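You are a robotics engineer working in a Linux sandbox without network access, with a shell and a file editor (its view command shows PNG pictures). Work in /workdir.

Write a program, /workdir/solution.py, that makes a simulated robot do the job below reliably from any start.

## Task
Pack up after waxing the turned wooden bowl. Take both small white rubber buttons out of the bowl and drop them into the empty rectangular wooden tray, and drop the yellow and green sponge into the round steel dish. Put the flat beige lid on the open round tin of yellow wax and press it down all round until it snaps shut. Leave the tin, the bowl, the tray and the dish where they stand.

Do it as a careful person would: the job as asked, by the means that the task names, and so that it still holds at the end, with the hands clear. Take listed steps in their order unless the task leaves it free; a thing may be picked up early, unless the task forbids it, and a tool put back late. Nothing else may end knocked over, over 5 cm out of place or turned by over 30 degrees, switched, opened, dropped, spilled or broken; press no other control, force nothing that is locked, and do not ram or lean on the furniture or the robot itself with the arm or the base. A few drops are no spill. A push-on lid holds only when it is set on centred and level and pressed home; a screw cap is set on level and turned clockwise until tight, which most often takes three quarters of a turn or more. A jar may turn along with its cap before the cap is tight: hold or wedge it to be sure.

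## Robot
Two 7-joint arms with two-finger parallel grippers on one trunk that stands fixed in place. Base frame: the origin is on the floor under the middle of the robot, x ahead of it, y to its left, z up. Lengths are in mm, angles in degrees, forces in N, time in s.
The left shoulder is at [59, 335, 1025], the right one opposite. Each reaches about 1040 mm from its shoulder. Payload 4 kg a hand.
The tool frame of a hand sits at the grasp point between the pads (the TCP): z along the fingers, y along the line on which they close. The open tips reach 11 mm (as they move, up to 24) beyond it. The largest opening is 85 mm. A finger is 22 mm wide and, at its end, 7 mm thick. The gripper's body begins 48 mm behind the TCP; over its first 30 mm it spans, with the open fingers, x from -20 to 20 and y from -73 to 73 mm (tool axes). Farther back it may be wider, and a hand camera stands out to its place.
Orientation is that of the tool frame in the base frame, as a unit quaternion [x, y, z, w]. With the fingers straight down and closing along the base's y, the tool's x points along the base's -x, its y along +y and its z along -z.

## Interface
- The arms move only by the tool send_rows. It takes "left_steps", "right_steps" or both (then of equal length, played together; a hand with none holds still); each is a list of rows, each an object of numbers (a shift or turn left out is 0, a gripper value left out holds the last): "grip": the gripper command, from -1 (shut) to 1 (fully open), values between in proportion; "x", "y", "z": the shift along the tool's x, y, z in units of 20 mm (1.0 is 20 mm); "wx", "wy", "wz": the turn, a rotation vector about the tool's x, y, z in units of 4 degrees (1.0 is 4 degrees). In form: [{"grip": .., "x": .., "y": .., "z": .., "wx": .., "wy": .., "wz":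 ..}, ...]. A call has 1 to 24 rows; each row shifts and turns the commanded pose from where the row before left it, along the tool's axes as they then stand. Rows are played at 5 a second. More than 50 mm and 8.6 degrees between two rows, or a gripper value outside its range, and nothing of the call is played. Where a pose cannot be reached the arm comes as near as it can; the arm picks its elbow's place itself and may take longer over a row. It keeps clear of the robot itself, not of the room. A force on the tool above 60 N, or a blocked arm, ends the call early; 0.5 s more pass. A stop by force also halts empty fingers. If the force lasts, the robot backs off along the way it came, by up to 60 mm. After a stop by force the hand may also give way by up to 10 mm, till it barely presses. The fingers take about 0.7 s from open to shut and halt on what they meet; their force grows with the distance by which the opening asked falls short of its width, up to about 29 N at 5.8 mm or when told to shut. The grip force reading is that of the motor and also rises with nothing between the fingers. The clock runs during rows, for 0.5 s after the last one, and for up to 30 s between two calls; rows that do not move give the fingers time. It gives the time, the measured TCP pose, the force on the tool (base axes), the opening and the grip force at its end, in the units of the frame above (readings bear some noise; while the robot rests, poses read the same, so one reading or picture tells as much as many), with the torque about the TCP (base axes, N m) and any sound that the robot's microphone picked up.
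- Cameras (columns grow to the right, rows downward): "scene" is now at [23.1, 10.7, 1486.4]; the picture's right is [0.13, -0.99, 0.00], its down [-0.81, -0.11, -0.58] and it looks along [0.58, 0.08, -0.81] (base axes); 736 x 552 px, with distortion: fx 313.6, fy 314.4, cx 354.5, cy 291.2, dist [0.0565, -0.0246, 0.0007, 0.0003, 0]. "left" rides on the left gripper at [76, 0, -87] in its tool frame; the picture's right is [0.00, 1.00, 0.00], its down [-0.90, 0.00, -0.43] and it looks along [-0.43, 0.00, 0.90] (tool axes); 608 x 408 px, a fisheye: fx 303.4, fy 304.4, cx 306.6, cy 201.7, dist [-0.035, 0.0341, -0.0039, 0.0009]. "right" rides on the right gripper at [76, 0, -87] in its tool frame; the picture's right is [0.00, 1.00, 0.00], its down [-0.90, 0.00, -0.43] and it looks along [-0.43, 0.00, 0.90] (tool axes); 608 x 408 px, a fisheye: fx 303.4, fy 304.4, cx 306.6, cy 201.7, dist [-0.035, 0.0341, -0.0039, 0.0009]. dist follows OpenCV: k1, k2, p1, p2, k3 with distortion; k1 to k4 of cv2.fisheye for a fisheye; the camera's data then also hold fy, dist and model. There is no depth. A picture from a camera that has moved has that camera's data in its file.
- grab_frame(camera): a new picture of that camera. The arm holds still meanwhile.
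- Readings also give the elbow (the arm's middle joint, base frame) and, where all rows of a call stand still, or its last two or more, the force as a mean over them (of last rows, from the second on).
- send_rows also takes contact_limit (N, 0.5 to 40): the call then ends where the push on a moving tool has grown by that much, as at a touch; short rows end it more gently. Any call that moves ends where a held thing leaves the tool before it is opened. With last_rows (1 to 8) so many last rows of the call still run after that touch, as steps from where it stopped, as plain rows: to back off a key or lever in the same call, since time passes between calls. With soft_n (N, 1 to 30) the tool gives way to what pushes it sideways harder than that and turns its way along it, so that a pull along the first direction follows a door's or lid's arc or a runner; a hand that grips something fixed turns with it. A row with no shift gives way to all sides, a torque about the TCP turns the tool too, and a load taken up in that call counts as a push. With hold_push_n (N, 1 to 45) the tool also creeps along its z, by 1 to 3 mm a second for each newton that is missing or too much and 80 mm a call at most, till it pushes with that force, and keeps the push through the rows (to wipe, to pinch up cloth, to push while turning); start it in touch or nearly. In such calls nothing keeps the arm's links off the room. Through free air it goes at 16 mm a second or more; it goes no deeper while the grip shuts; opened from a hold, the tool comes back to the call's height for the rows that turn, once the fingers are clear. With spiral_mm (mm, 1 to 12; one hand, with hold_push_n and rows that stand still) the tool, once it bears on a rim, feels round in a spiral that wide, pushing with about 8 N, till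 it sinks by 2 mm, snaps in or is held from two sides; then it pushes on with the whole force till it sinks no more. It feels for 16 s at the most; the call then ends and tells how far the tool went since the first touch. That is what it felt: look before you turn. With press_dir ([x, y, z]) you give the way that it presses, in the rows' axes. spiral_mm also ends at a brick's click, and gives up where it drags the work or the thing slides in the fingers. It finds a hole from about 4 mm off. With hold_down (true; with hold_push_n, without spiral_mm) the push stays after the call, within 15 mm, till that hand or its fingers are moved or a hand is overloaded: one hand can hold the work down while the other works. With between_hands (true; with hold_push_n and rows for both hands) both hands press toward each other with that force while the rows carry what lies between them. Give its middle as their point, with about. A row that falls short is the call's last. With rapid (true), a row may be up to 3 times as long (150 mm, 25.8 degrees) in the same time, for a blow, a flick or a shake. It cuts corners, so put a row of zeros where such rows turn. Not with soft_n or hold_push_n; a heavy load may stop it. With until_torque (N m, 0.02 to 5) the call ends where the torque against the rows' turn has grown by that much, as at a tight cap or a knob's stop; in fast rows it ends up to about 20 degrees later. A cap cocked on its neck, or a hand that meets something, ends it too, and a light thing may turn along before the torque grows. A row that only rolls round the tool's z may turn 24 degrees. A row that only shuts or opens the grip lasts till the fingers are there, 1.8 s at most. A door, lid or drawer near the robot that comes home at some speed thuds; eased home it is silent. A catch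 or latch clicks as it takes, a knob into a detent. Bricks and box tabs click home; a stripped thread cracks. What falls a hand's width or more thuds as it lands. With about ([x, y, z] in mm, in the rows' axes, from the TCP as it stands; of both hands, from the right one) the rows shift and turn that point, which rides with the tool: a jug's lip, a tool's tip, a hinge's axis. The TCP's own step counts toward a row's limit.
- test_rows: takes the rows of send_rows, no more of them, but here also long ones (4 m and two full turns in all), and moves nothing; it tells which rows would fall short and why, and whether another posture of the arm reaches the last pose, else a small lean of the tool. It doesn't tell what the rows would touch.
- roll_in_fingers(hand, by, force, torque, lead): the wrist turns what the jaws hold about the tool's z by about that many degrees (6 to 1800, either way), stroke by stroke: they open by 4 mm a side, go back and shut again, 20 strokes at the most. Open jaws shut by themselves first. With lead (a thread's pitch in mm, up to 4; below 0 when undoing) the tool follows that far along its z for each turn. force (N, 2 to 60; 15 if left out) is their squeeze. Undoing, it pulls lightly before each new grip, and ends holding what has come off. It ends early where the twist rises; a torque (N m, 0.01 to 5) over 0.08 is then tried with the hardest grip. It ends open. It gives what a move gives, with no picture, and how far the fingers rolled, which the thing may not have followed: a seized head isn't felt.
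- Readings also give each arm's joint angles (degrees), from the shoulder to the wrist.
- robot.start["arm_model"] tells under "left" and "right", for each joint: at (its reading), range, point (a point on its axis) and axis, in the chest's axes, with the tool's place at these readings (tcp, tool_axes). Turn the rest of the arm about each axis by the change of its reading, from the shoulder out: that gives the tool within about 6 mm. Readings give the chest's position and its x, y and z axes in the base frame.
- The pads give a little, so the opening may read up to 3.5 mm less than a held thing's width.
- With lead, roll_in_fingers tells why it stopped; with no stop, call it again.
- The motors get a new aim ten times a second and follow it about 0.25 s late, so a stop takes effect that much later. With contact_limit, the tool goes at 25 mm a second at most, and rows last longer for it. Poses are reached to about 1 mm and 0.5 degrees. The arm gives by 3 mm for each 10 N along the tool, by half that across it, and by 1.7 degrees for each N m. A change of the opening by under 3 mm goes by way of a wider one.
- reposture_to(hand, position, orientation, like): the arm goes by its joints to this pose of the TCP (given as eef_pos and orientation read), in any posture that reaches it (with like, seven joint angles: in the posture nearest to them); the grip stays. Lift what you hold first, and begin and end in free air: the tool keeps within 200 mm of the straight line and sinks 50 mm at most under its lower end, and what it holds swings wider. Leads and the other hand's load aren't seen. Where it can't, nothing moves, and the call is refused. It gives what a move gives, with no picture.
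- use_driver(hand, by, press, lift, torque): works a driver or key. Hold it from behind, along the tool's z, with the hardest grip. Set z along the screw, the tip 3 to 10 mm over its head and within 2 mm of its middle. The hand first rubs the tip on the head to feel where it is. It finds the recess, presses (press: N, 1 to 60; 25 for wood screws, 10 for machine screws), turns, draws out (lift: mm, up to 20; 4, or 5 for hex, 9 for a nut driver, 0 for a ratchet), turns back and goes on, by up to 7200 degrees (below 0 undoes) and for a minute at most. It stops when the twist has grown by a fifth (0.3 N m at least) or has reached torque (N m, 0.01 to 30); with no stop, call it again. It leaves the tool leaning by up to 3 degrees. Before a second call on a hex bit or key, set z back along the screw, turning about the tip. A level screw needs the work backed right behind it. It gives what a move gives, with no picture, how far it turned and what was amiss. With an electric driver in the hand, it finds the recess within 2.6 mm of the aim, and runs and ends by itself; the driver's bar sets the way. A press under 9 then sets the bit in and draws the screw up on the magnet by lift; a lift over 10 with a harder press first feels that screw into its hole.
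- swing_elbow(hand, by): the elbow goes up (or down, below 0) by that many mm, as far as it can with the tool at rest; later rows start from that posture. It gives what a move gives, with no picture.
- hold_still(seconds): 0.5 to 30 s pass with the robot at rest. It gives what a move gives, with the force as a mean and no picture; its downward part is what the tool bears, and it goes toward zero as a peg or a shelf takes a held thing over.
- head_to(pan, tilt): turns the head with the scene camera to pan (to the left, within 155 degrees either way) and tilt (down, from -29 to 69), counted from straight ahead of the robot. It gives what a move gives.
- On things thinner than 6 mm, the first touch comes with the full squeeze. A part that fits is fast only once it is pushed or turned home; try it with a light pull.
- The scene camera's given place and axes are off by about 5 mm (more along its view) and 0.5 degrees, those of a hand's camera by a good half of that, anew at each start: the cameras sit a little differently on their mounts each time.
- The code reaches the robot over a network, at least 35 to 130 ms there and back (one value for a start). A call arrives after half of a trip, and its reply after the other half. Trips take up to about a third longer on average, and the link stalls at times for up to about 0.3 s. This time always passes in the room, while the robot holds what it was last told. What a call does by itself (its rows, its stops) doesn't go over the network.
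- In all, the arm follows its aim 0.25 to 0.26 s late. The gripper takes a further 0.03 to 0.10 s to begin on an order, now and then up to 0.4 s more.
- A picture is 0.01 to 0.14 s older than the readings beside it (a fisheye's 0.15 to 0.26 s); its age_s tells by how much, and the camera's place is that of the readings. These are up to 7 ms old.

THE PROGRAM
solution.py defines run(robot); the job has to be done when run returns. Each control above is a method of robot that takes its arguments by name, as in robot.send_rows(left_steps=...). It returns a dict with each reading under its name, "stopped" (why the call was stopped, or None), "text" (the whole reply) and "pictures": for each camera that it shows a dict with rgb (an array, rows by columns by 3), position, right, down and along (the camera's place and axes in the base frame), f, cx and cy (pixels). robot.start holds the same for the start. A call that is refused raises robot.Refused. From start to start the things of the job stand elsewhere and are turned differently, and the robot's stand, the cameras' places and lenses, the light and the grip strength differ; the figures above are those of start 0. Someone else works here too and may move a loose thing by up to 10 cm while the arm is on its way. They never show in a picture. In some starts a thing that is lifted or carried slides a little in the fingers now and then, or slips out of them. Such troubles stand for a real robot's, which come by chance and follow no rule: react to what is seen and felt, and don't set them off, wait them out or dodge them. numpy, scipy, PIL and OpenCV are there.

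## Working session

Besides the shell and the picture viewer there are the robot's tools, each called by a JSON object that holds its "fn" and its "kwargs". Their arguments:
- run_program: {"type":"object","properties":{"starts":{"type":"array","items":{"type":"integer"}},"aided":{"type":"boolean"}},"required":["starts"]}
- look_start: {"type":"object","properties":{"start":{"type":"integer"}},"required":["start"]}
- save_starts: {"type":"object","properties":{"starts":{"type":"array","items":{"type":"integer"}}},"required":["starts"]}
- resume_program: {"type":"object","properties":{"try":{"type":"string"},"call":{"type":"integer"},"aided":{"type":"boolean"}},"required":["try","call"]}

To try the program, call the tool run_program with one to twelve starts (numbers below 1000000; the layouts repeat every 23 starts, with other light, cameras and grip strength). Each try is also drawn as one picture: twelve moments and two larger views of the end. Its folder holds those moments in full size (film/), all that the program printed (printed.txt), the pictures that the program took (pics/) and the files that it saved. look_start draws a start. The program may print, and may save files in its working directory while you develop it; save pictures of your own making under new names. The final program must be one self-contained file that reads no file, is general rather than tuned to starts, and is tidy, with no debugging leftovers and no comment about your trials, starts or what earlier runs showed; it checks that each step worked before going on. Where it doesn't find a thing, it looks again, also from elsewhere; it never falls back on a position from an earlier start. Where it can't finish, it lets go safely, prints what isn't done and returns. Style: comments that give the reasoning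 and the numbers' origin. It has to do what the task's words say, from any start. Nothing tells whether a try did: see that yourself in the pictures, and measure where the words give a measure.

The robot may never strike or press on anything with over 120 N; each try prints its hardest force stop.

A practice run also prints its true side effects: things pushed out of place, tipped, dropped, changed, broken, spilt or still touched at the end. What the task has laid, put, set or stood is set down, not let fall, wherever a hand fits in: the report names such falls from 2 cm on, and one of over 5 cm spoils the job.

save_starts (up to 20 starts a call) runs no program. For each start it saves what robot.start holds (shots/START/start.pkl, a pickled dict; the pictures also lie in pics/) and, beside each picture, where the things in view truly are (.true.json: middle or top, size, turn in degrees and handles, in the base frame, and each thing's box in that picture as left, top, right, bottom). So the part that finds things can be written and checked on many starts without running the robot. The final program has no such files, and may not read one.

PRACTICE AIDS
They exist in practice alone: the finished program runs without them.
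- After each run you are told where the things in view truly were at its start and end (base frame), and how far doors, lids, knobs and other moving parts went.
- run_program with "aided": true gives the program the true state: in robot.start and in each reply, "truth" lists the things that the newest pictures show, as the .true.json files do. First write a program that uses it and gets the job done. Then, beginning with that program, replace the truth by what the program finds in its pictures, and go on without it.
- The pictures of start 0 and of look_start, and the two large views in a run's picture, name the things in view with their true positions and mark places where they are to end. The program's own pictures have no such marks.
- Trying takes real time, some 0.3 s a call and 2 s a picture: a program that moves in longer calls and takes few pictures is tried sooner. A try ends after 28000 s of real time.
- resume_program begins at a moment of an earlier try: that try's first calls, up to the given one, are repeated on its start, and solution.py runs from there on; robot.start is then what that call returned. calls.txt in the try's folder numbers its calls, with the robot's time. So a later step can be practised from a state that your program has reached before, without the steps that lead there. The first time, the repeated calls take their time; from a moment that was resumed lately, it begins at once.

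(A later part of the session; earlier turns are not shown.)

```bash
cd /workdir && cat src/c_motion.py src/d_plan.py src/e_bench.py
```

```text
# ================================ Moving ================================

def row_between(position, axes, next_position, next_axes):
    """The row that takes a tool from one pose to the next, in units of 20 mm and 4 degrees."""
    shift = axes.T @ (next_position - position) / 20.0
    twist = Rotation.from_matrix(axes.T @ next_axes).as_rotvec(degrees=True) / 4.0
    return dict(zip(("x", "y", "z", "wx", "wy", "wz"), map(float, [*shift, *twist])))


def look_pose(hand, target, distance, spin=0.0, lean=12.0, aim=8.0):
    """A pose whose camera has the target `aim` degrees above the picture's middle, clear of the
    fingers, or with aim=None straight below it. The hand leans out as far as its reach needs."""
    front = bearing(target - SHOULDER[hand])
    for tilt in np.arange(lean, 66.0, 3.0):
        axes = attitude(front + spin, tilt * heading(front))
        sight = -UP if aim is None else axes @ turn([0, aim - CAMERA_PITCH, 0]) @ UP
        position = target - distance * sight - axes @ CAMERA_AT
        if reach_to_spare(hand, position, axes) > 0:
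            break
    return position, axes


def overhead(hand, position, axes, z):
    """The pose at height z over this one, drawn back toward the shoulder where the arm is too
    short for it. On the way it may stretch 10 mm further than it would for a grasp."""
    point = at_height(position, z)
    while reach_to_spare(hand, point, axes) < -10:
        point -= 2.0 * heading(bearing(point - SHOULDER[hand]))
    return point, axes


class Arms:
    """Straight moves of one hand or both, each starting from the pose last read."""

    def __init__(self, robot):
        self.robot = robot
        self.now = robot.start
        self.heard = set()
        self.parked = set()

    def note(self, reply):
        self.now = reply
        for line in reply["text"].splitlines():
            if line.startswith("heard"):
                self.heard.update(re.findall(r"\w+", line))

    def pose(self, hand):
        return (np.array(self.now[hand + "_eef_pos"], float),
                Rotation.from_quat(self.now[hand + "_orientation"]).as_matrix())

    def force(self, hand):
        return np.array(self.now[hand + "_wrist_force"], float)

    def opening(self, hand):
        return self.now[hand + "_grip_width"]

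    def is_holding(self, hand):
        """Empty fingers either meet or, at rest, read a grip force of 0.1 N; the sponge gives 3 N."""
        return self.opening(hand) > 2.0 and self.now[hand + "_grasp_force"] > 1.0

    def rest(self):
        """Lets the arms come to rest, so that a picture and the readings agree."""
        self.note(self.robot.hold_still(seconds=0.5))

    def send(self, rows, **options):
        """Plays each hand's rows, 24 to a call. False if something ended them early."""
        for first in range(0, len(next(iter(rows.values()))), 24):
            batch = {hand + "_steps": steps[first:first + 24] for hand, steps in rows.items()}
            self.note(self.robot.send_rows(**batch, **options))
            if self.now["stopped"]:
                return False
        return True

    def grip(self, hand, opening):
        self.send({hand: [{"grip": float(np.clip(2 * opening / FULL_OPENING - 1, -1, 1))}]})

    def path(self, hand, position, axes):
        """The way to a pose as a function of 0 to 1, with its length and its turn. The last joint
        is at zero when the camera faces away from the shoulder, so the hand always turns through
        that side and never runs into the joint's limit."""
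        start, start_axes = self.pose(hand)
        (spin0, lean0), (spin1, lean1) = spin_and_lean(start_axes), spin_and_lean(axes)
        wound = self.now[hand + "_joint angles"][6] * (1 if hand == "right" else -1)
        front0, front1 = bearing(start - SHOULDER[hand]), bearing(position - SHOULDER[hand])
        spin0 = front0 + wound + wrap(spin0 - front0 - wound)
        spin1 = front1 + wrap(spin1 - front1)

        def pose_at(t):
            return start + t * (position - start), attitude(spin0 + t * (spin1 - spin0), lean0 + t * (lean1 - lean0))

        return pose_at, np.linalg.norm(position - start), abs(spin1 - spin0) + np.linalg.norm(lean1 - lean0)

    def move(self, goals, step=40.0, **options):
        """Takes hands to their poses in rows of `step` mm and 8 degrees at most."""
        paths = {hand: self.path(hand, *goal) for hand, goal in goals.items()}
        count = int(np.ceil(max(max(length / step, angle / 8.0, 1) for _, length, angle in paths.values())))
        rows = {}
        for hand, (pose_at, _, _) in paths.items():
            poses = [pose_at(k / count) for k in range(count + 1)]
            rows[hand] = [row_between(*a, *b) for a, b in zip(poses, poses[1:])]
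        return self.send(rows, **options)

    def go(self, goals, step=40.0, within=8.0):
        """A move through free air that has to arrive; it is repeated to get within so many mm."""
        for _ in range(3):
            if not self.move(goals, step):
                raise Trouble(f"a move ended early: {self.now['stopped']}")
            miss = max(np.linalg.norm(self.pose(hand)[0] - goal[0]) for hand, goal in goals.items())
            if miss <= within:
                return
        if miss > 8.0:
            raise Trouble("a pose is out of reach")

    def rise(self, hand, z=TRAVEL_Z, step=20.0):
        position, axes = self.pose(hand)
        if position[2] < z - 10:
            self.go({hand: overhead(hand, position, axes, z)}, step)

    def swing(self, hand, position, axes):
        """A long move by the joints, which ends with the elbow straight up. In straight rows past
        the shoulder the arm may twist itself up to its joints' limits."""
        side, front = 1 if hand == "right" else -1, bearing(position - WRIST_TO_TCP * axes[:, 2] - SHOULDER[hand])
        spin, lean = spin_and_lean(axes)
        like = [side * front, 35.0, 0.0, 75.0, 0.0, 70.0 - lean @ heading(front), side * wrap(spin - front)]
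        self.note(self.robot.reposture_to(hand=hand, position=position.tolist(), like=[float(q) for q in like],
                                          orientation=Rotation.from_matrix(axes).as_quat().tolist()))
        if self.now["stopped"]:
            raise Trouble(f"a move ended early: {self.now['stopped']}")

    def travel(self, hand, position, axes, within=8.0):
        """Up, across and down."""
        self.rise(hand)
        if hand in self.parked:
            self.parked.remove(hand)
            self.swing(hand, *overhead(hand, position, axes, max(position[2], SWING_Z)))
        elif abs(self.now[hand + "_joint angles"][2]) > 45:     # the elbow sinks sideways over many moves
            self.note(self.robot.swing_elbow(hand=hand, by=150.0))
            log("elbow", hand, self.now[hand + "_joint angles"])
        if position[2] < TRAVEL_Z - 10:
            self.go({hand: overhead(hand, position, axes, TRAVEL_Z)})
        self.go({hand: (position, axes)}, within=within)

    def lower(self, hand, position, axes, limit=2.0):
        """Moves slowly toward a pose. True if the hand or its load met something on the way."""
        return not self.move({hand: (position, axes)}, step=4.0, contact_limit=limit)

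    def park(self, *hands):
        """Beside the trunk, short of the bench, where the head camera sees past the arms."""
        for hand in hands:
            if hand not in self.parked:
                side = np.sign(SHOULDER[hand][1])
                self.rise(hand, SWING_Z, 30.0)
                self.swing(hand, np.array([330.0, 620.0 * side, 1130.0]), attitude(20.0 * side))
                self.parked.add(hand)


# ================================ Choosing poses ================================

def hand_points(opening):
    """Points on the outside of a hand, in tool axes: closely set on the fingers, which thicken
    toward their links, and loosely on the body, the wrist and the camera."""
    points = []
    for back in (0, 6, 12, 18, 26, 34, 44):
        thickness = FINGER_END + 0.6 * max(0, back - 14)
        across = np.linspace(-1, 1, 5) * (FINGER_HALF_WIDTH + 3 * (back > 20))
        points += [(x, side * y, tip_reach(opening) - back)
                   for x in across for y in (opening / 2, opening / 2 + thickness) for side in (-1, 1)]
    points += [(x, y, z) for x in (-20, 20) for y in np.linspace(-73, 73, 7) for z in (-48, -78)]
    points += [(*(45 * heading(angle))[:2], z) for angle in range(0, 360, 30) for z in (-85, -120, -170, -230)]
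    points += [CAMERA_AT + (x, y, z) for x in (-20, 20) for y in (-22, 22) for z in (-25, 10)]
    return np.array(points, float)


# Obstacles are functions that give the distance of points from them. Each reaches down to the
# bench, so a pose that is clear of them can also be reached straight from above.

def column(centre, radius, top):
    return lambda p: np.maximum(np.linalg.norm(p[..., :2] - centre[:2], axis=-1) - radius, p[..., 2] - top)


def outside_of(points, spot, size):
    """How far points lie outside a level rectangle; below zero within it."""
    along, across = (abs((points - spot.at) @ heading(spot.yaw + angle)) for angle in (0, 90))
    return np.maximum(along - size[0] / 2, across - size[1] / 2)


def small_thing(spot):
    if spot.size[0] == spot.size[1]:
        return column(spot.at, spot.size[0] / 2, spot.at[2])
    return lambda p: np.maximum(outside_of(p, spot, spot.size), p[..., 2] - spot.at[2])


def basin(spot, radius, inside):
    def distance(p):
        r = np.linalg.norm(p[..., :2] - spot.at[:2], axis=-1)
        from_wall = np.interp(p[..., 2], inside[1], inside[0], right=np.inf) - r
        return np.maximum(r - radius, np.minimum(p[..., 2] - np.interp(r, *inside), from_wall))
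    return distance


def tray_walls(spot):
    def distance(p):
        outside = outside_of(p, spot, TRAY_SIZE)
        hollow = np.minimum(-outside - TRAY_WALL, p[..., 2] - TRAY_FLOOR_Z)
        return np.maximum.reduce([outside, hollow, p[..., 2] - TRAY_RIM_Z])
    return distance


def clearance(obstacles, positions, axes, opening):
    """The least distance from a hand to the obstacles, for one pose or for a stack of them."""
    points = positions[..., None, :] + hand_points(opening) @ np.swapaxes(axes, -1, -2)
    return np.min([obstacle(points).min(-1) for obstacle in obstacles], axis=0)


def attitudes(hand, point):
    """A stack of ways to hold the hand over a point, and what speaks against each. A lean about
    the closing line leaves the pads upright and costs little; a lean along it costs more."""
    front = bearing(point - SHOULDER[hand])
    choices = [(spin, pitch, roll) for spin in range(-100, 101, 10) for pitch in range(-40, 51, 5)
               for roll in (-24, -16, -8, 0, 8, 16, 24)]
    spin, pitch, roll = np.array(choices, float).T
    upright = np.stack([heading(front + spin), heading(front + spin - 90), -UP + 0 * heading(spin)], -1)
    axes = upright @ Rotation.from_euler("XY", np.column_stack([roll, pitch]), degrees=True).as_matrix()
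    return axes, 0.005 * abs(spin) + 0.03 * abs(pitch) + 0.12 * abs(roll)


def plan_grasp(hand, thing, obstacles):
    """The grasp from above that leaves the most room round the fingers, up to 6 mm, and is
    otherwise the most upright and the deepest. Gives the score, the position, the axes, the
    thing's width between the fingers, and their opening."""
    all_axes, all_costs = attitudes(hand, thing.at)
    closing = np.degrees(np.arctan2(all_axes[:, 1, 1], all_axes[:, 0, 1]))
    length, width, height = thing.size
    sides = [(width, 0 * closing)] if length == width else [
        (width, abs(wrap(closing - thing.yaw - 90, 180))), (length, abs(wrap(closing - thing.yaw, 180)))]
    best = (-np.inf,)
    for span, askew in sides:
        for raised in (4.0, 8.0, 12.0):
            if raised > height - 11:
                continue
            # The pads meet the thing 8 mm behind their tips; their lowest corner stays `raised`
            # over the thing's foot.
            positions = thing.at - (tip_reach(span) - 8) * all_axes[:, :, 2]
            tips = hand_points(span)[:20]
            positions[:, 2] = thing.at[2] - height + raised - (all_axes[:, 2] @ tips.T).min(1)
            usable = (askew <= 12) & (reach_to_spare(hand, positions, all_axes) > 3)
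            if not usable.any():
                continue
            positions, axes = positions[usable], all_axes[usable]
            costs = all_costs[usable] + 0.1 * askew[usable] + 0.15 * raised
            shut = clearance(obstacles, positions, axes, span)
            for gap in (4.0, 6.0, 9.0, min(22.0, (FULL_OPENING - span) / 2)):
                room = np.minimum(shut, clearance(obstacles + [small_thing(thing)], positions, axes, span + 2 * gap))
                scores = np.minimum(room, 6.0) - costs + 0.1 * min(gap, 9.0) + 0.01 * gap
                k = scores.argmax()
                if scores[k] > best[0]:
                    best = scores[k], positions[k], axes[k], span, span + 2 * gap
    if len(best) == 1:
        raise Trouble("it lies out of reach")
    return best


def plan_release(hand, foot, hold, obstacles):
    """The pose that stands a held thing on the point `foot`, tilted as little as reach and room
    allow."""
    axes, costs = attitudes(hand, foot)
    positions = foot - axes @ hold.foot
    usable = reach_to_spare(hand, positions, axes) > 3
    if not usable.any():
        raise Trouble("its place is out of reach")
    positions, axes, costs = positions[usable], axes[usable], costs[usable]
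    tilt = np.degrees(np.arccos(np.clip(axes[:, 2] @ hold.up, -1, 1)))
    room = np.minimum(clearance(obstacles, positions + 4 * UP, axes, hold.opening), 6.0)
    k = (room - 0.3 * tilt - 0.2 * costs).argmax()
    return positions[k], axes[k]


# ================================ Keeping track of the bench ================================

GAZES = ((4, 45), (28, 48), (-22, 48), (0, 33), (0, 58))    # the head's pan and tilt


class Bench:
    """Where the large things were last seen, and the ways of looking for them."""

    def __init__(self, arms):
        self.arms = arms
        self.things = {}
        self.mounts = {}
        self.greys = {}
        self.lid_height_error = 0.0
        self.gazes = itertools.cycle(GAZES)

    def look(self, camera):
        self.arms.rest()
        picture = self.arms.robot.grab_frame(camera=camera)["pictures"][camera]
        view = View(picture, self.mounts.get(camera, np.zeros(6)), self.greys.get(camera))
        self.greys[camera] = view.grey
        return view

    def look_at(self, hand, target, distance, **manner):
        self.arms.travel(hand, *look_pose(hand, target, distance, **manner))
        return self.look(hand)

    def survey(self, names):
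        """Looks over the bench with the head, turning it until all these things are seen. No two
        surveys begin with the same view, so a mistaken find is not repeated."""
        missing = list(names)
        for pan, tilt in itertools.islice(self.gazes, len(GAZES)):
            self.arms.robot.head_to(pan=pan, tilt=tilt)
            view = self.look("scene")
            seen = {name: FINDERS[name](view) for name in missing}
            self.things.update({name: spot for name, spot in seen.items() if spot})
            missing = [name for name in missing if not seen[name]]
            if not missing:
                break

    def locate(self, name, hand, distance=250.0, aim=8.0):
        """Measures a thing from right above. If it is not where it was, the hand looks from higher
        up and then the head looks. Gives the view that showed it."""
        for attempt in range(3):
            if name in self.things:
                for extra in (0.0, 0.0, 140.0, 0.0):
                    expected = self.things[name].at
                    view = self.look_at(hand, expected, distance + extra, aim=aim, spin=25.0 * attempt)
                    spot = FINDERS[name](view, expected)
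                    if spot:
                        self.things[name] = spot
                        if not extra and apart(spot.at, expected) < 35:
                            return view
            self.arms.rise(hand, TRAVEL_Z + 150, 40.0)
            self.survey([name])
        raise Trouble(f"the {name} is not to be seen")

    def calibrate(self, hand):
        """Finds a hand camera's true mounting from five views of the wax, and the tin with it.
        Turns show the sideways error, the slanted and the far view the error in depth."""
        for _ in range(3):
            view = self.locate("tin", hand, 260.0)
            views, centres = [], []
            for manner in (None, (200.0, -80.0, 12.0), (190.0, 0.0, 52.0), (180.0, 0.0, 12.0), (200.0, 80.0, 12.0)):
                if manner:
                    view = self.look_at(hand, self.things["tin"].at, manner[0], spin=manner[1], lean=manner[2])
                spot = find_tin(view, self.things["tin"].at) or self.things["tin"]
                centre = fit_disc(view, spot.at, WAX_DISC)
                if centre is None:
                    break
                views.append(view)
                centres.append(centre)
            else:
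                mount, centre, disagreement = fit_mount(views, centres)
                if disagreement < 0.4:      # more than that, and the tin has moved between the views
                    log("mount", hand, mount, centre, disagreement, T("tin of"))
                    self.mounts[hand], self.things["tin"] = mount, Spot(centre)
                    blank = find_blank(views[0], centre)
                    self.things["blank"] = blank or Spot(centre)
                    return
        raise Trouble("the tin cannot be measured")

    def measure_tin(self):
        """With the right camera, which will also centre the lid, so that its errors cancel."""
        view = self.locate("tin", "right", 170.0)
        centre = fit_disc(view, self.things["tin"].at, WAX_DISC)
        log("tin", self.things["tin"].at, centre, T("tin of"))
        if centre is not None:
            self.things["tin"] = Spot(centre)

    def measure_lid(self, view, guess):
        """Blur and glare make the lid look up to 3 mm too low; the error found on the bench is
        taken off."""
        seen = fit_lid(view, guess + self.lid_height_error * UP)
        return seen and (seen[0] - self.lid_height_error * UP, seen[1])

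    def obstacles(self):
        shapes = {"bowl": lambda spot: basin(spot, BOWL_RADIUS, BOWL_INSIDE),
                  "dish": lambda spot: basin(spot, DISH_RADIUS, DISH_INSIDE),
                  "tray": tray_walls,
                  "blank": lambda spot: column(spot.at, BLANK_RADIUS, BLANK_TOP_Z),
                  "tin": lambda spot: column(spot.at, LID_RADIUS, TIN_TOP_Z)}
        return [shape(self.things[name]) for name, shape in shapes.items() if name in self.things]

    def holds(self, name, point):
        """Whether a point lies within the bowl, the dish or the tray."""
        spot = self.things[name]
        if name == "tray":
            return outside_of(point, spot, TRAY_SIZE) < -TRAY_WALL / 2
        return apart(point, spot.at) < {"bowl": BOWL_RADIUS, "dish": DISH_RADIUS}[name] - 8

    def floor_under(self, point):
        for name, inside in (("bowl", BOWL_INSIDE), ("dish", DISH_INSIDE)):
            if name in self.things and self.holds(name, point):
                return float(np.interp(apart(point, self.things[name].at), *inside))
        if "tray" in self.things and self.holds("tray", point):
            return TRAY_FLOOR_Z
        if "blank" in self.things and apart(point, self.things["blank"].at) < BLANK_RADIUS:
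            return BLANK_TOP_Z
        return BENCH_Z
```

```bash
cd /workdir && cat src/f_small.py src/z_run.py; cat dev/spy.py dev/inj.py mk.sh mki.sh
```

```text
# ================================ The buttons and the sponge ================================

FLOORS = {"bowl": BOWL_INSIDE[1][0], "dish": DISH_INSIDE[1][0], "tray": TRAY_FLOOR_Z}
SMALL_FINDERS = {"button": find_buttons, "sponge": find_sponge}
FALLEN_FINDERS = {"button": find_fallen_buttons, "sponge": find_sponge}
SQUEEZED_TO = {"button": 0.0, "sponge": 0.5}    # of its width; the full grip would crush the sponge flat
APPROACH = 62.0         # the bowl's depth and a margin: so far above its goal a hand slows down


def contents(bench, view, kind, container):
    found = SMALL_FINDERS[kind](view, bench.things[container].at, FLOORS[container])
    return [thing for thing in found if bench.holds(container, thing.at)]


def look_into(bench, hand, container):
    """Looks straight down into a container, and gives the small things in it by kind."""
    bench.arms.rise(hand)
    bench.arms.grip(hand, FULL_OPENING)
    bench.locate(container, hand)
    view = bench.look_at(hand, at_height(bench.things[container].at, FLOORS[container] + 25), 190.0, aim=None)
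    return {kind: contents(bench, view, kind, container) for kind in SMALL_FINDERS}


def look_for_stray(bench, hand, kind, container, lost_at):
    """Searches the bench for a fallen thing, in a ring of views round the place where it was lost
    (a button rolls 10 cm and more). A find has to show again from right above and at a slant,
    which a lamp's gleam on the floor does not."""
    back = bench.things["bowl"].at[0] + 60      # tall tools stand further back

    def strays(near, distance, span, **manner):
        view = bench.look_at(hand, near, distance, **manner)
        found = FALLEN_FINDERS[kind](view, near, bench.floor_under(near) if span < 100 else BENCH_Z, span)
        return sorted((thing for thing in found if not bench.holds(container, thing.at) and thing.at[0] < back
                       and apart(thing.at, SHOULDER[hand]) < 900), key=lambda thing: apart(thing.at, near))

    for shift in [np.zeros(3), *(170.0 * heading(np.arange(0.0, 360.0, 60.0)))]:
        middle = at_height(lost_at + shift, BENCH_Z)
        middle[0] = np.clip(middle[0], back - 260, back - 20)
        if apart(middle, SHOULDER[hand]) > 860:
            continue
        for find in strays(middle, 320.0, 160.0, aim=None):
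            above = [thing for thing in strays(find.at, 200.0, 70.0, aim=None) if apart(thing.at, find.at) < 25]
            log("  find", find.at, above and above[0].at)
            if above and any(apart(thing.at, above[0].at) < 22 for thing in strays(above[0].at, 200.0, 70.0, lean=40.0)):
                return above[:1]
    return []


@dataclass
class Hold:
    """A thing in the fingers: the opening that frees it, its foot and its upright in tool axes,
    and the pose in which it was taken."""
    opening: float
    foot: np.ndarray
    up: np.ndarray
    taken_at: tuple


def pick_up(bench, hand, kind, choices, neighbours):
    """Takes the easiest of these things."""
    arms = bench.arms
    plans = []
    for thing in choices:
        obstacles = bench.obstacles() + [small_thing(other) for other in neighbours if other is not thing]
        plans.append((*plan_grasp(hand, thing, obstacles), thing))
    position, axes, width, opening, thing = max(plans, key=lambda plan: plan[0])[1:]
    log("plan", position, spin_and_lean(axes), opening, thing.at, thing.size, T("gripping"), T("sponge"))
    arms.grip(hand, opening)
    arms.travel(hand, position + APPROACH * UP, axes, within=1.5)
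    arms.lower(hand, position, axes)
    log("at", arms.pose(hand)[0] - position, arms.force(hand))
    if arms.pose(hand)[0][2] > position[2] + thing.size[2] / 2:
        raise Trouble("the fingers met something on the way down")
    arms.grip(hand, SQUEEZED_TO[kind] * width)
    log("gripped", arms.opening(hand), arms.now[hand + "_grasp_force"], arms.force(hand))
    if not arms.is_holding(hand):
        arms.grip(hand, opening)
        raise Trouble("the fingers closed on nothing")
    position, axes = arms.pose(hand)
    return Hold(max(width, arms.opening(hand)) + 14, axes.T @ (thing.at - thing.size[2] * UP - position), axes.T @ UP, (position, axes))


def set_down(bench, hand, kind, container, hold):
    """Lowers the held thing until it touches the container's floor, and only then lets go."""
    arms = bench.arms
    touched_early = None
    for _ in range(3):
        view = bench.locate(container, hand, aim=14.0)
        if not arms.is_holding(hand):
            raise Trouble("it slipped out")
        spot = bench.things[container]
        foot = at_height(spot.at, FLOORS[container])
        if container == "tray":     # one button to each half, so that they do not meet
            there = contents(bench, view, kind, container)
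            foot = max((foot + along * heading(spot.yaw) for along in (-30.0, 30.0)),
                       key=lambda point: min([apart(point, other.at) for other in there], default=0.0))
        position, axes = plan_release(hand, foot, hold, bench.obstacles())
        arms.travel(hand, position + APPROACH * UP, axes, within=3.0)
        arms.lower(hand, position - 10 * UP, axes)
        log("set", arms.pose(hand)[0] - position, spin_and_lean(axes), arms.opening(hand), arms.now[hand + "_grasp_force"])
        # An early touch is the rim of a container that was moved, or else the thing has slid
        # down in the fingers: a second look tells which.
        if arms.pose(hand)[0][2] < position[2] + 13 or touched_early is not None and apart(touched_early, foot) < 6:
            arms.grip(hand, hold.opening)
            return
        touched_early = foot
    raise Trouble(f"the floor of the {container} cannot be reached")


def put_back(arms, hand, hold):
    """Sets a thing that could not be placed down where it came from, if it is still held."""
    arms.rest()
    if arms.is_holding(hand):
        position, axes = hold.taken_at
        arms.travel(hand, position + APPROACH * UP, axes, within=3.0)
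        arms.lower(hand, position, axes)
        arms.grip(hand, hold.opening)


def put_away(bench, hand, kind, count, container):
    """Moves things of one kind until the hand camera sees all of them in their container."""
    arms = bench.arms
    moved, places = 0, []       # places: where a missing thing may lie, the likeliest last
    for _ in range(count + 6):
        try:
            seen = look_into(bench, hand, "bowl")
            choices = seen[kind]
            if not choices:
                if len(look_into(bench, hand, container)[kind]) >= count:
                    return
                places = places or [bench.things[container].at, bench.things["bowl"].at]
            while places and not choices:
                choices = look_for_stray(bench, hand, kind, container, places.pop())
            if not choices:
                break
            hold = pick_up(bench, hand, kind, choices, seen["button"] + seen["sponge"])
            try:
                set_down(bench, hand, kind, container, hold)
            except Trouble:
                put_back(arms, hand, hold)
                raise
            moved += 1
            there = look_into(bench, hand, container)[kind]
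            log("there", [(t.at, t.size[2]) for t in there], T("gripping"), T("sponge"))
            if min(moved, len(there)) >= count:
                return
        except Trouble as trouble:
            print(f"Trying again with the {kind}: {trouble}.")
            places = (places or [bench.things[name].at for name in (container, "bowl") if name in bench.things])
            places.append(arms.pose(hand)[0])
    raise Trouble(f"not every {kind} was seen there")


# ================================ The job ================================

def look_over_bench(bench):
    bench.arms.park(*HANDS)
    bench.survey(FINDERS)


def clear_buttons(bench):
    bench.arms.park("right")
    bench.calibrate("left")
    put_away(bench, "left", "button", 2, "tray")


def clear_sponge(bench):
    bench.arms.park("left")
    bench.calibrate("right")
    put_away(bench, "right", "sponge", 1, "dish")


def run(robot):
    arms = Arms(robot)
    bench = Bench(arms)
    steps = (("look over the bench", look_over_bench), ("put both buttons into the tray", clear_buttons),
             ("put the sponge into the dish", clear_sponge), ("close the tin", close_tin),
             ("take the hands away", lambda bench: arms.park(*HANDS)))
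    for name, step in steps:
        try:
            step(bench)
        except (Trouble, robot.Refused) as trouble:
            print(f"Not done: {name} ({trouble}).")


# ---- dev only ----
import pickle as _pk
np.set_printoptions(precision=1, suppress=True, linewidth=220)
_S = {"clock": 0.0}
import builtins as _b, io as _io
def log(*a):
    o = _io.StringIO(); _b.print(f"[{_S['clock']:.0f}#{_S.get('calls', 0)}]", *[round(float(x), 2) if isinstance(x, float) else x for x in a], file=o)
    open("log.txt", "a").write(o.getvalue().replace("array", "").replace(".0,", ",").replace(".0]", "]"))
def print(*a): log("PRINT", *a); _b.print(*a)
def T(name):
    return [(t["centre"], t.get("tilt")) for t in _S.get("truth", []) if name in t["name"]]
class _Spy:
    def __init__(s, r):
        s.r = r; s.start = r.start; s.Refused = r.Refused; s.T = {}; s.n = 0; s.last = r.start; s.calls = 0; s.see(r.start)
    def see(s, rep):
        if rep.get("clock") is not None: _S["clock"] = rep["clock"]; s.last = rep
        if rep.get("stopped") and "as much as was asked" not in rep["stopped"]: log("STOP", s.calls, rep["stopped"][:200])
        for l in rep["text"].split("\n"):
            if l.startswith("heard") or "out of reach" in l: log("NOTE", s.calls, l[:200])
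        if rep.get("truth"): _S["truth"] = rep["truth"]
        for t in rep.get("truth") or []:
            k = t["name"]
            if k in ("tin of beeswax polish", "wax tin lid", "button tray", "waxing sponge", "steel parts dish", "turned cherry bowl", "cherry bowl blank"):
                c = np.array(t["centre"])
                if k in s.T and np.linalg.norm(s.T[k][0] - c) > 4 and max(s.T[k][0][2], c[2]) - min(s.T[k][0][2], c[2]) < 2.5:
                    log("MOVED", k, s.T[k][0], "->", c, "since", s.T[k][1], "hands", [int(np.linalg.norm(np.array(s.last[h + "_eef_pos"]) - s.T[k][0])) for h in HANDS])
                if rep.get("pictures"): s.T[k] = (c, _S["clock"])
    def __getattr__(s, name):
        def call(**kw):
            rep = getattr(s.r, name)(**kw); s.calls += 1; _S["calls"] = s.calls
            if name != "grab_frame": rep = dict(rep); rep["truth"] = None
            s.see(rep)
            if name == "grab_frame":
                cam = kw["camera"]; pic = dict(rep["pictures"][cam]); pic["truth"] = rep.get("truth") or []; pic["cam"] = cam
                pic["now"] = {k: v for k, v in s.last.items() if k not in ("pictures", "truth")}
                _pk.dump(pic, open(f"snap_{s.calls:03d}_{cam}.pkl", "wb"))
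            return rep
        return call
_run = run
def run(robot): _run(_Spy(robot))


# ---- fault injection, dev only ----
_rng = np.random.default_rng()
_todo = {"button": 2, "sponge": 1, "lid": _LID}
_set_down = set_down
def set_down(bench, hand, kind, container, hold):
    if _todo[kind] > 0 and _SMALL:
        _todo[kind] -= 1
        arms = bench.arms; arms.rise(hand)
        p, a = arms.pose(hand); q, b = look_pose(hand, bench.things[container].at, 250.0, aim=14.0)
        f = _rng.uniform(0.05, 0.85)
        arms.go({hand: arms.path(hand, q, b)[0](f)})
        w = arms.opening(hand)
        arms.grip(hand, w + 35); arms.grip(hand, 0.0 if kind == "button" else w)
        log("INJECT", kind, f, arms.pose(hand)[0])
        raise Trouble("injected slip")
    _set_down(bench, hand, kind, container, hold)
_bring_lid = bring_lid
def bring_lid(bench):
    if _todo["lid"] > 0:
        _todo["lid"] -= 1
        arms = bench.arms; f = _rng.uniform(*_RANGE); p = held_foot(arms)
        if f > 0: hover(arms, p, held_line(arms))
        else: carry(arms, p + _rng.uniform(10, 120) * UP)
        if f > 0: hover(arms, p + f * (bench.things["tin"].at - p), held_line(arms))
        out = heading(held_line(arms)); log("INJECT lid", f, held_foot(arms))
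        shift_hands(arms, 5 * out, -5 * out, 1)
        raise Trouble("injected slip")
    _bring_lid(bench)
#!/bin/sh
cd /workdir && cat src/*.py dev/spy.py > solution.py && python3 -c "import ast;ast.parse(open('solution.py').read())" && wc -l solution.py
#!/bin/sh
# usage: mki.sh small lid lo hi
cd /workdir && ./mk.sh && printf "\n_SMALL, _LID, _RANGE = $1, $2, ($3, $4)\n" >> solution.py && cat dev/inj.py >> solution.py
```

```bash
cd /workdir && cat src/g_lid.py
```

```text
# ================================ The lid ================================

# The lid is 94 mm wide and a gripper opens to 85, so it is held at three points of its side: by
# the edges of the right hand's two parted pads, and across from them by one left fingertip. The
# left hand leans far over, as the two hands would not fit side by side.
NEST_OPENING, PROP_OPENING, PROP_LEAN = 50.0, 14.0, 46.0
NEST_DEPTH = FINGER_HALF_WIDTH + np.sqrt(LID_RADIUS ** 2 - (NEST_OPENING / 2) ** 2)    # TCP to lid's axis
HOLD_SPAN = NEST_DEPTH - FINGER_HALF_WIDTH + LID_RADIUS     # from the pads' edges to the left fingertip
TIP_LIFT = 1.0          # the fingertips stay this far above the lid's underside
LID_SQUEEZE = 8.0


def lid_hold(foot, line, gap=0.0):
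    """Both hands' poses round a lid whose underside has its middle at `foot`. `line` is the
    bearing from the right hand to the left one."""
    out, lean = heading(line), np.radians(PROP_LEAN)
    nest = foot - (NEST_DEPTH + gap) * out + (tip_reach(NEST_OPENING) + TIP_LIFT) * UP
    axes = attitude(line + 90, -PROP_LEAN * out)
    edge = foot + (LID_RADIUS + gap) * out + (TIP_LIFT + FINGER_END * np.sin(lean)) * UP
    prop = edge - tip_reach(PROP_OPENING) * axes[:, 2] - PROP_OPENING / 2 * (np.cos(lean) * out - np.sin(lean) * UP)
    return {"left": (prop, axes), "right": (nest, attitude(line))}


def choose_line(foot, obstacles, liked):
    """The bearing for the hold that both arms reach and that keeps both hands clear."""
    def merit(line):
        poses = lid_hold(foot, line, 8.0)
        room = min(clearance(obstacles, *poses[hand], opening)
                   for hand, opening in zip(HANDS, (PROP_OPENING, NEST_OPENING)))
        spare = min(reach_to_spare(hand, *poses[hand]) for hand in HANDS)
        return min(room, 12.0) + min(spare, 10.0) - 0.05 * abs(line - liked)
    return max(np.arange(70.0, 161.0, 5.0), key=merit)


def shift_rows(arms, hand, shift, count, spin=0.0):
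    axes = arms.pose(hand)[1]
    poses = [(t * shift, turn(t * spin * UP) @ axes) for t in np.linspace(0, 1, count + 1)]
    return [row_between(*a, *b) for a, b in zip(poses, poses[1:])]


def shift_hands(arms, left, right, count=3):
    """Small steps from the poses last commanded, which keep up the squeeze on the lid."""
    arms.send({hand: shift_rows(arms, hand, shift, count) for hand, shift in zip(HANDS, (left, right))})


def held_line(arms):
    return bearing(arms.pose("right")[1][:, 0])


def held_foot(arms):
    """The middle of the held lid's underside, as the right hand's pose tells it."""
    position, axes = arms.pose("right")
    return position + axes @ (NEST_DEPTH, 0.0, tip_reach(NEST_OPENING) + TIP_LIFT)


def carry(arms, foot, spin=0.0, rows=1):
    """Takes the lid to a place, and turns it, while the hands keep pressing toward each other."""
    shift = foot - held_foot(arms)
    count = int(np.ceil(max(rows, np.linalg.norm(shift) / 10.0, abs(spin) / 2.0)))
    position, axes = arms.pose("right")
    if not arms.send({hand: shift_rows(arms, hand, shift, count, spin) for hand in HANDS}, between_hands=True,
                     hold_push_n=LID_SQUEEZE, about=(axes.T @ (held_foot(arms) - position)).tolist()):
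        raise Trouble(f"the carry ended early: {arms.now['stopped']}")
    if np.linalg.norm(held_foot(arms) - foot) > 10:
        raise Trouble("the arms do not reach that far together")


def see_held_lid(bench):
    return bench.measure_lid(bench.look("right"), held_foot(bench.arms) + LID_HEIGHT * UP)


def level_lid(bench):
    """Checks that the lid is held, and takes out the slant that creeps in as it is carried.
    Gives the middle of its top."""
    arms = bench.arms
    for _ in range(3):
        seen = see_held_lid(bench)
        if seen is None:
            raise Trouble("the lid is not between the hands")
        top, uphill = seen
        sag = -HOLD_SPAN * uphill @ heading(held_line(arms))
        log("  held", top, np.degrees(uphill[:2]), "sag", float(sag), T("wax tin lid"), np.round(arms.now["left_joint angles"]), np.round(arms.now["right_joint angles"]))
        if abs(sag) < 2.0:
            break
        shift_hands(arms, np.clip(sag, -8, 8) * UP, 0 * UP)
    return top


def take_lid(bench, liked, lying=None):
    """Takes the lid between the hands, from the bench or, given the middle of its top and its
    slant as `lying`, from the tin."""
    arms = bench.arms
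    if not lying:
        bench.locate("lid", "right")
    top, uphill = lying or (bench.things["lid"].at, 0 * UP)
    foot = top - LID_HEIGHT * UP
    line = choose_line(foot, bench.obstacles(), liked)
    # The left hand comes down well out, to pass the right hand's camera.
    for hand, opening, gap in (("right", NEST_OPENING, 7.0), ("left", PROP_OPENING, 50.0)):
        arms.grip(hand, opening)
        arms.travel(hand, *lid_hold(foot + 50 * UP, line, gap)[hand])
    if not lying:
        view = bench.look("right")
        spot = find_lid(view, foot)
        top = spot and fit_disc(view, spot.at, LID_DISC)
        log("line", line, "lid", foot, top, T("wax tin lid"))
        if top is None or apart(top, foot) > 12:
            raise Trouble("the lid has moved")
        foot = at_height(top, BENCH_Z)
    arms.go(lid_hold(foot + 16 * UP, line, 6.0), step=15.0, within=1.5)
    poses = lid_hold(foot, line, 1.5)
    for hand, (position, axes) in lid_hold(foot, line, 6.0).items():
        # The lid's side is only 10 mm high, so on the bench each hand feels for its own height.
        poses[hand][0][2] += uphill @ (position - foot) * 0.75
        if arms.lower(hand, at_height(position, poses[hand][0][2] - (0.0 if lying else 5.0)), axes):
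            if arms.pose(hand)[0][2] > poses[hand][0][2] + 3:
                raise Trouble("something lies beside the lid")
            poses[hand][0][2] = arms.pose(hand)[0][2] + TIP_LIFT
        log(hand, "touch", arms.pose(hand)[0] - position)
    arms.go(poses, step=3.0, within=1.0)
    seen = None if lying else see_held_lid(bench)
    if seen:
        bench.lid_height_error += seen[0][2] - BENCH_Z - LID_HEIGHT
        log("bias", bench.lid_height_error, np.degrees(seen[1]))
    carry(arms, held_foot(arms), rows=10)
    carry(arms, held_foot(arms) + 12 * UP, rows=4)
    level_lid(bench)


def hover(arms, point, line):
    """Carries the lid to 80 mm over the tin's height, or less where the arms are too short."""
    for height in (80.0, 65.0, 50.0, 35.0):
        foot = at_height(point, TIN_TOP_Z + height)
        if min(reach_to_spare(hand, *pose) for hand, pose in lid_hold(foot, line).items()) > -8:
            break
    carry(arms, foot, line - held_line(arms))


def bring_lid(bench):
    """Carries the lid over the tin. The left camera sees the wax past it, or else from a step
    aside, and tells if the tin has been moved."""
    arms = bench.arms
    hover(arms, held_foot(arms), held_line(arms))
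    aside = 0.0
    for _ in range(5):
        level_lid(bench)
        tin = bench.things["tin"]
        line = choose_line(tin.at, bench.obstacles(), 105.0)
        hover(arms, tin.at - aside * heading(line), line)
        view = bench.look("left")
        seen = fit_disc(view, (find_tin(view, tin.at) or tin).at, WAX_DISC)
        log("wax", tin.at, find_tin(view, tin.at), seen, T("tin of"))
        if seen is not None and apart(seen, tin.at) < 3.5:      # the two arms disagree by up to 2 mm
            if aside:
                hover(arms, tin.at, line)
            return
        if seen is not None:
            bench.things["tin"] = Spot(seen)
        aside = 90.0 if seen is None else 0.0
    raise Trouble("the tin is not under the lid")


def lay_lid(bench):
    """Centres the lid just over the tin by sight, and lowers it onto the neck."""
    arms = bench.arms
    aim = at_height(bench.things["tin"].at, TIN_TOP_Z + LID_HEIGHT + 3)
    level_lid(bench)
    carry(arms, aim - (LID_HEIGHT - 4) * UP)
    for _ in range(5):
        miss = aim - level_lid(bench)
        if apart(miss, 0 * UP) < 0.5 and abs(miss[2]) < 1.5:
            break
        shift_hands(arms, miss, miss, 2 + int(np.linalg.norm(miss) / 5))
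    down = (LID_ON_Z + 1 - aim[2]) * UP
    shift_hands(arms, down, down, 4)


def let_go_of_lid(bench, home):
    """Parts the hands and takes the left one away. A lid that is still held in the air is first
    taken back to `home`, where it was picked up."""
    arms = bench.arms
    if home is not None and see_held_lid(bench):
        foot, line = home
        if apart(held_foot(arms), foot) > 10:
            carry(arms, at_height(held_foot(arms), TIN_TOP_Z + 40))
            carry(arms, at_height(foot, TIN_TOP_Z + 40), line - held_line(arms))
        carry(arms, foot + 2 * UP)
    out = heading(held_line(arms))
    shift_hands(arms, 12 * out, -12 * out, 4)
    shift_hands(arms, 40 * UP + 20 * out, 40 * UP)
    arms.park("left")


def inspect_lid(bench):
    """The middle of the top and the slant of a lid that lies on the tin, or None. The camera is
    40 mm off the lid's axis: enough to show the slant, too little to show the lid's side."""
    arms = bench.arms
    arms.grip("right", 0.0)
    axes = attitude(bearing(bench.things["tin"].at - SHOULDER["right"]))
    near = at_height(bench.things["tin"].at, LID_ON_Z)
    for _ in range(2):
        arms.travel("right", near - axes @ (45.0, 25.0, tip_reach(0) + 17), axes)
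        view = bench.look("right")
        spot = find_lid(view, near, on_tin=True)
        if not spot or apart(spot.at, near) < 10:
            break
        near = spot.at
    seen = spot and bench.measure_lid(view, spot.at + 2 * UP)
    log("inspect", spot and spot.at, seen and (seen[0], np.degrees(seen[1][:2])), T("tin"))
    # The open wax is smaller than the lid, so it seems to lie some 8 mm lower.
    return seen if seen and seen[0][2] > TIN_TOP_Z - 1 else None


def is_seated(lying):
    """A lid that is caught on the rim stands at least 2 mm higher, and mostly slants by 5 degrees."""
    top, uphill = lying
    return top[2] < LID_ON_Z + 2.5 and np.linalg.norm(uphill) < np.radians(2.5)


def pointing(point, spin):
    """The right hand's pose with its shut fingertips at a point: upright, or leaning out as far as
    it must to have 25 mm of room above."""
    out = heading(bearing(point - SHOULDER["right"]))
    for lean in np.arange(0.0, 25.0, 2.0):
        axes = attitude(spin, lean * out)
        position = point - tip_reach(0) * axes[:, 2]
        if reach_to_spare("right", position + 25 * UP, axes) > 0:
            break
    return position, axes


def nudge_lid(arms, top, uphill):
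    """A lid that misses the neck by a millimetre tips, with its low side hooked over the rim.
    Pushed from that side it drops on, and only then takes the tin along by a little. It tips
    further the more it is off: a millimetre of push for each degree is enough."""
    way, push = heading(bearing(uphill)), np.clip(np.degrees(np.linalg.norm(uphill)), 5.0, 10.0)
    front = bearing(top - SHOULDER["right"])
    beside = at_height(top, TIN_TOP_Z - 4) - (LID_RADIUS + FINGER_HALF_WIDTH + 6) * way
    start, axes = pointing(beside, front + wrap(bearing(way) - front, 180))
    arms.go({"right": (start + 24 * UP, axes)}, step=20.0, within=2.0)
    if not arms.lower("right", start, axes):
        arms.go({"right": (start + (6 + push) * way, axes)}, step=2.0)
        arms.go({"right": (start + 2 * way, axes)}, step=4.0)
    arms.go({"right": (start + 2 * way + 24 * UP, axes)}, step=12.0)


def seat_lid(bench):
    """Nudges the lid until it lies flat on the neck. Gives how it lies then, or None if it is
    not on the tin."""
    lying = inspect_lid(bench)
    for _ in range(4):
        if not lying or is_seated(lying) or np.linalg.norm(lying[1]) < np.radians(2.5):
            break
        nudge_lid(bench.arms, *lying)
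        lying = inspect_lid(bench)
    return lying


def press_lid(arms, top, force):
    """Presses with the shut fingers at six places round the lid, across and across as one does
    up a wheel, and then in its middle. 28 mm out, the fingers stay over the tin's foot."""
    front = bearing(top - SHOULDER["right"])
    for offset in [*(28.0 * heading(np.array([0.0, 180.0, 60.0, 240.0, 120.0, 300.0]))), 0 * UP]:
        over, axes = pointing(top + offset + 12 * UP, front)
        arms.go({"right": (over, axes)}, step=20.0)
        arms.send({"right": [{"z": 0.2}] * 2 + [{"z": 0.0}] * 10}, hold_push_n=force)
        log("  press", arms.pose("right")[0] - (0, 0, 23.8), arms.force("right"), arms.heard)
        # The arm has given by some 10 mm, and would drag the tin if it moved on too soon.
        arms.go({"right": (over, axes)}, step=4.0, within=3.0)


def close_tin(bench):
    """Puts the lid on, and presses until it has been heard to snap and is seen to lie flat."""
    arms = bench.arms
    arms.park("left")
    lying = None
    for liked in (125.0, 105.0, 145.0, 90.0, 125.0):     # each try takes the lid from another side
        if not lying:
            bench.measure_tin()
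        home = None
        try:
            take_lid(bench, liked, lying)
            home = held_foot(arms) - 12 * UP, held_line(arms)
            bring_lid(bench)
            arms.heard.clear()
            lay_lid(bench)
            home = None
        except Trouble as trouble:
            print(f"Trying again with the lid: {trouble}.")
        let_go_of_lid(bench, home)
        lying = seat_lid(bench)
        for force in (18.0, 35.0):      # it snaps at about 8 N
            if lying and is_seated(lying):
                press_lid(arms, lying[0], force)
                lying = inspect_lid(bench)
                if lying and is_seated(lying) and "snap" in arms.heard:
                    return
        if lying and is_seated(lying):
            raise Trouble("the lid lies flat on the tin, but no snap was heard")
    raise Trouble("the lid is not on the tin")
```

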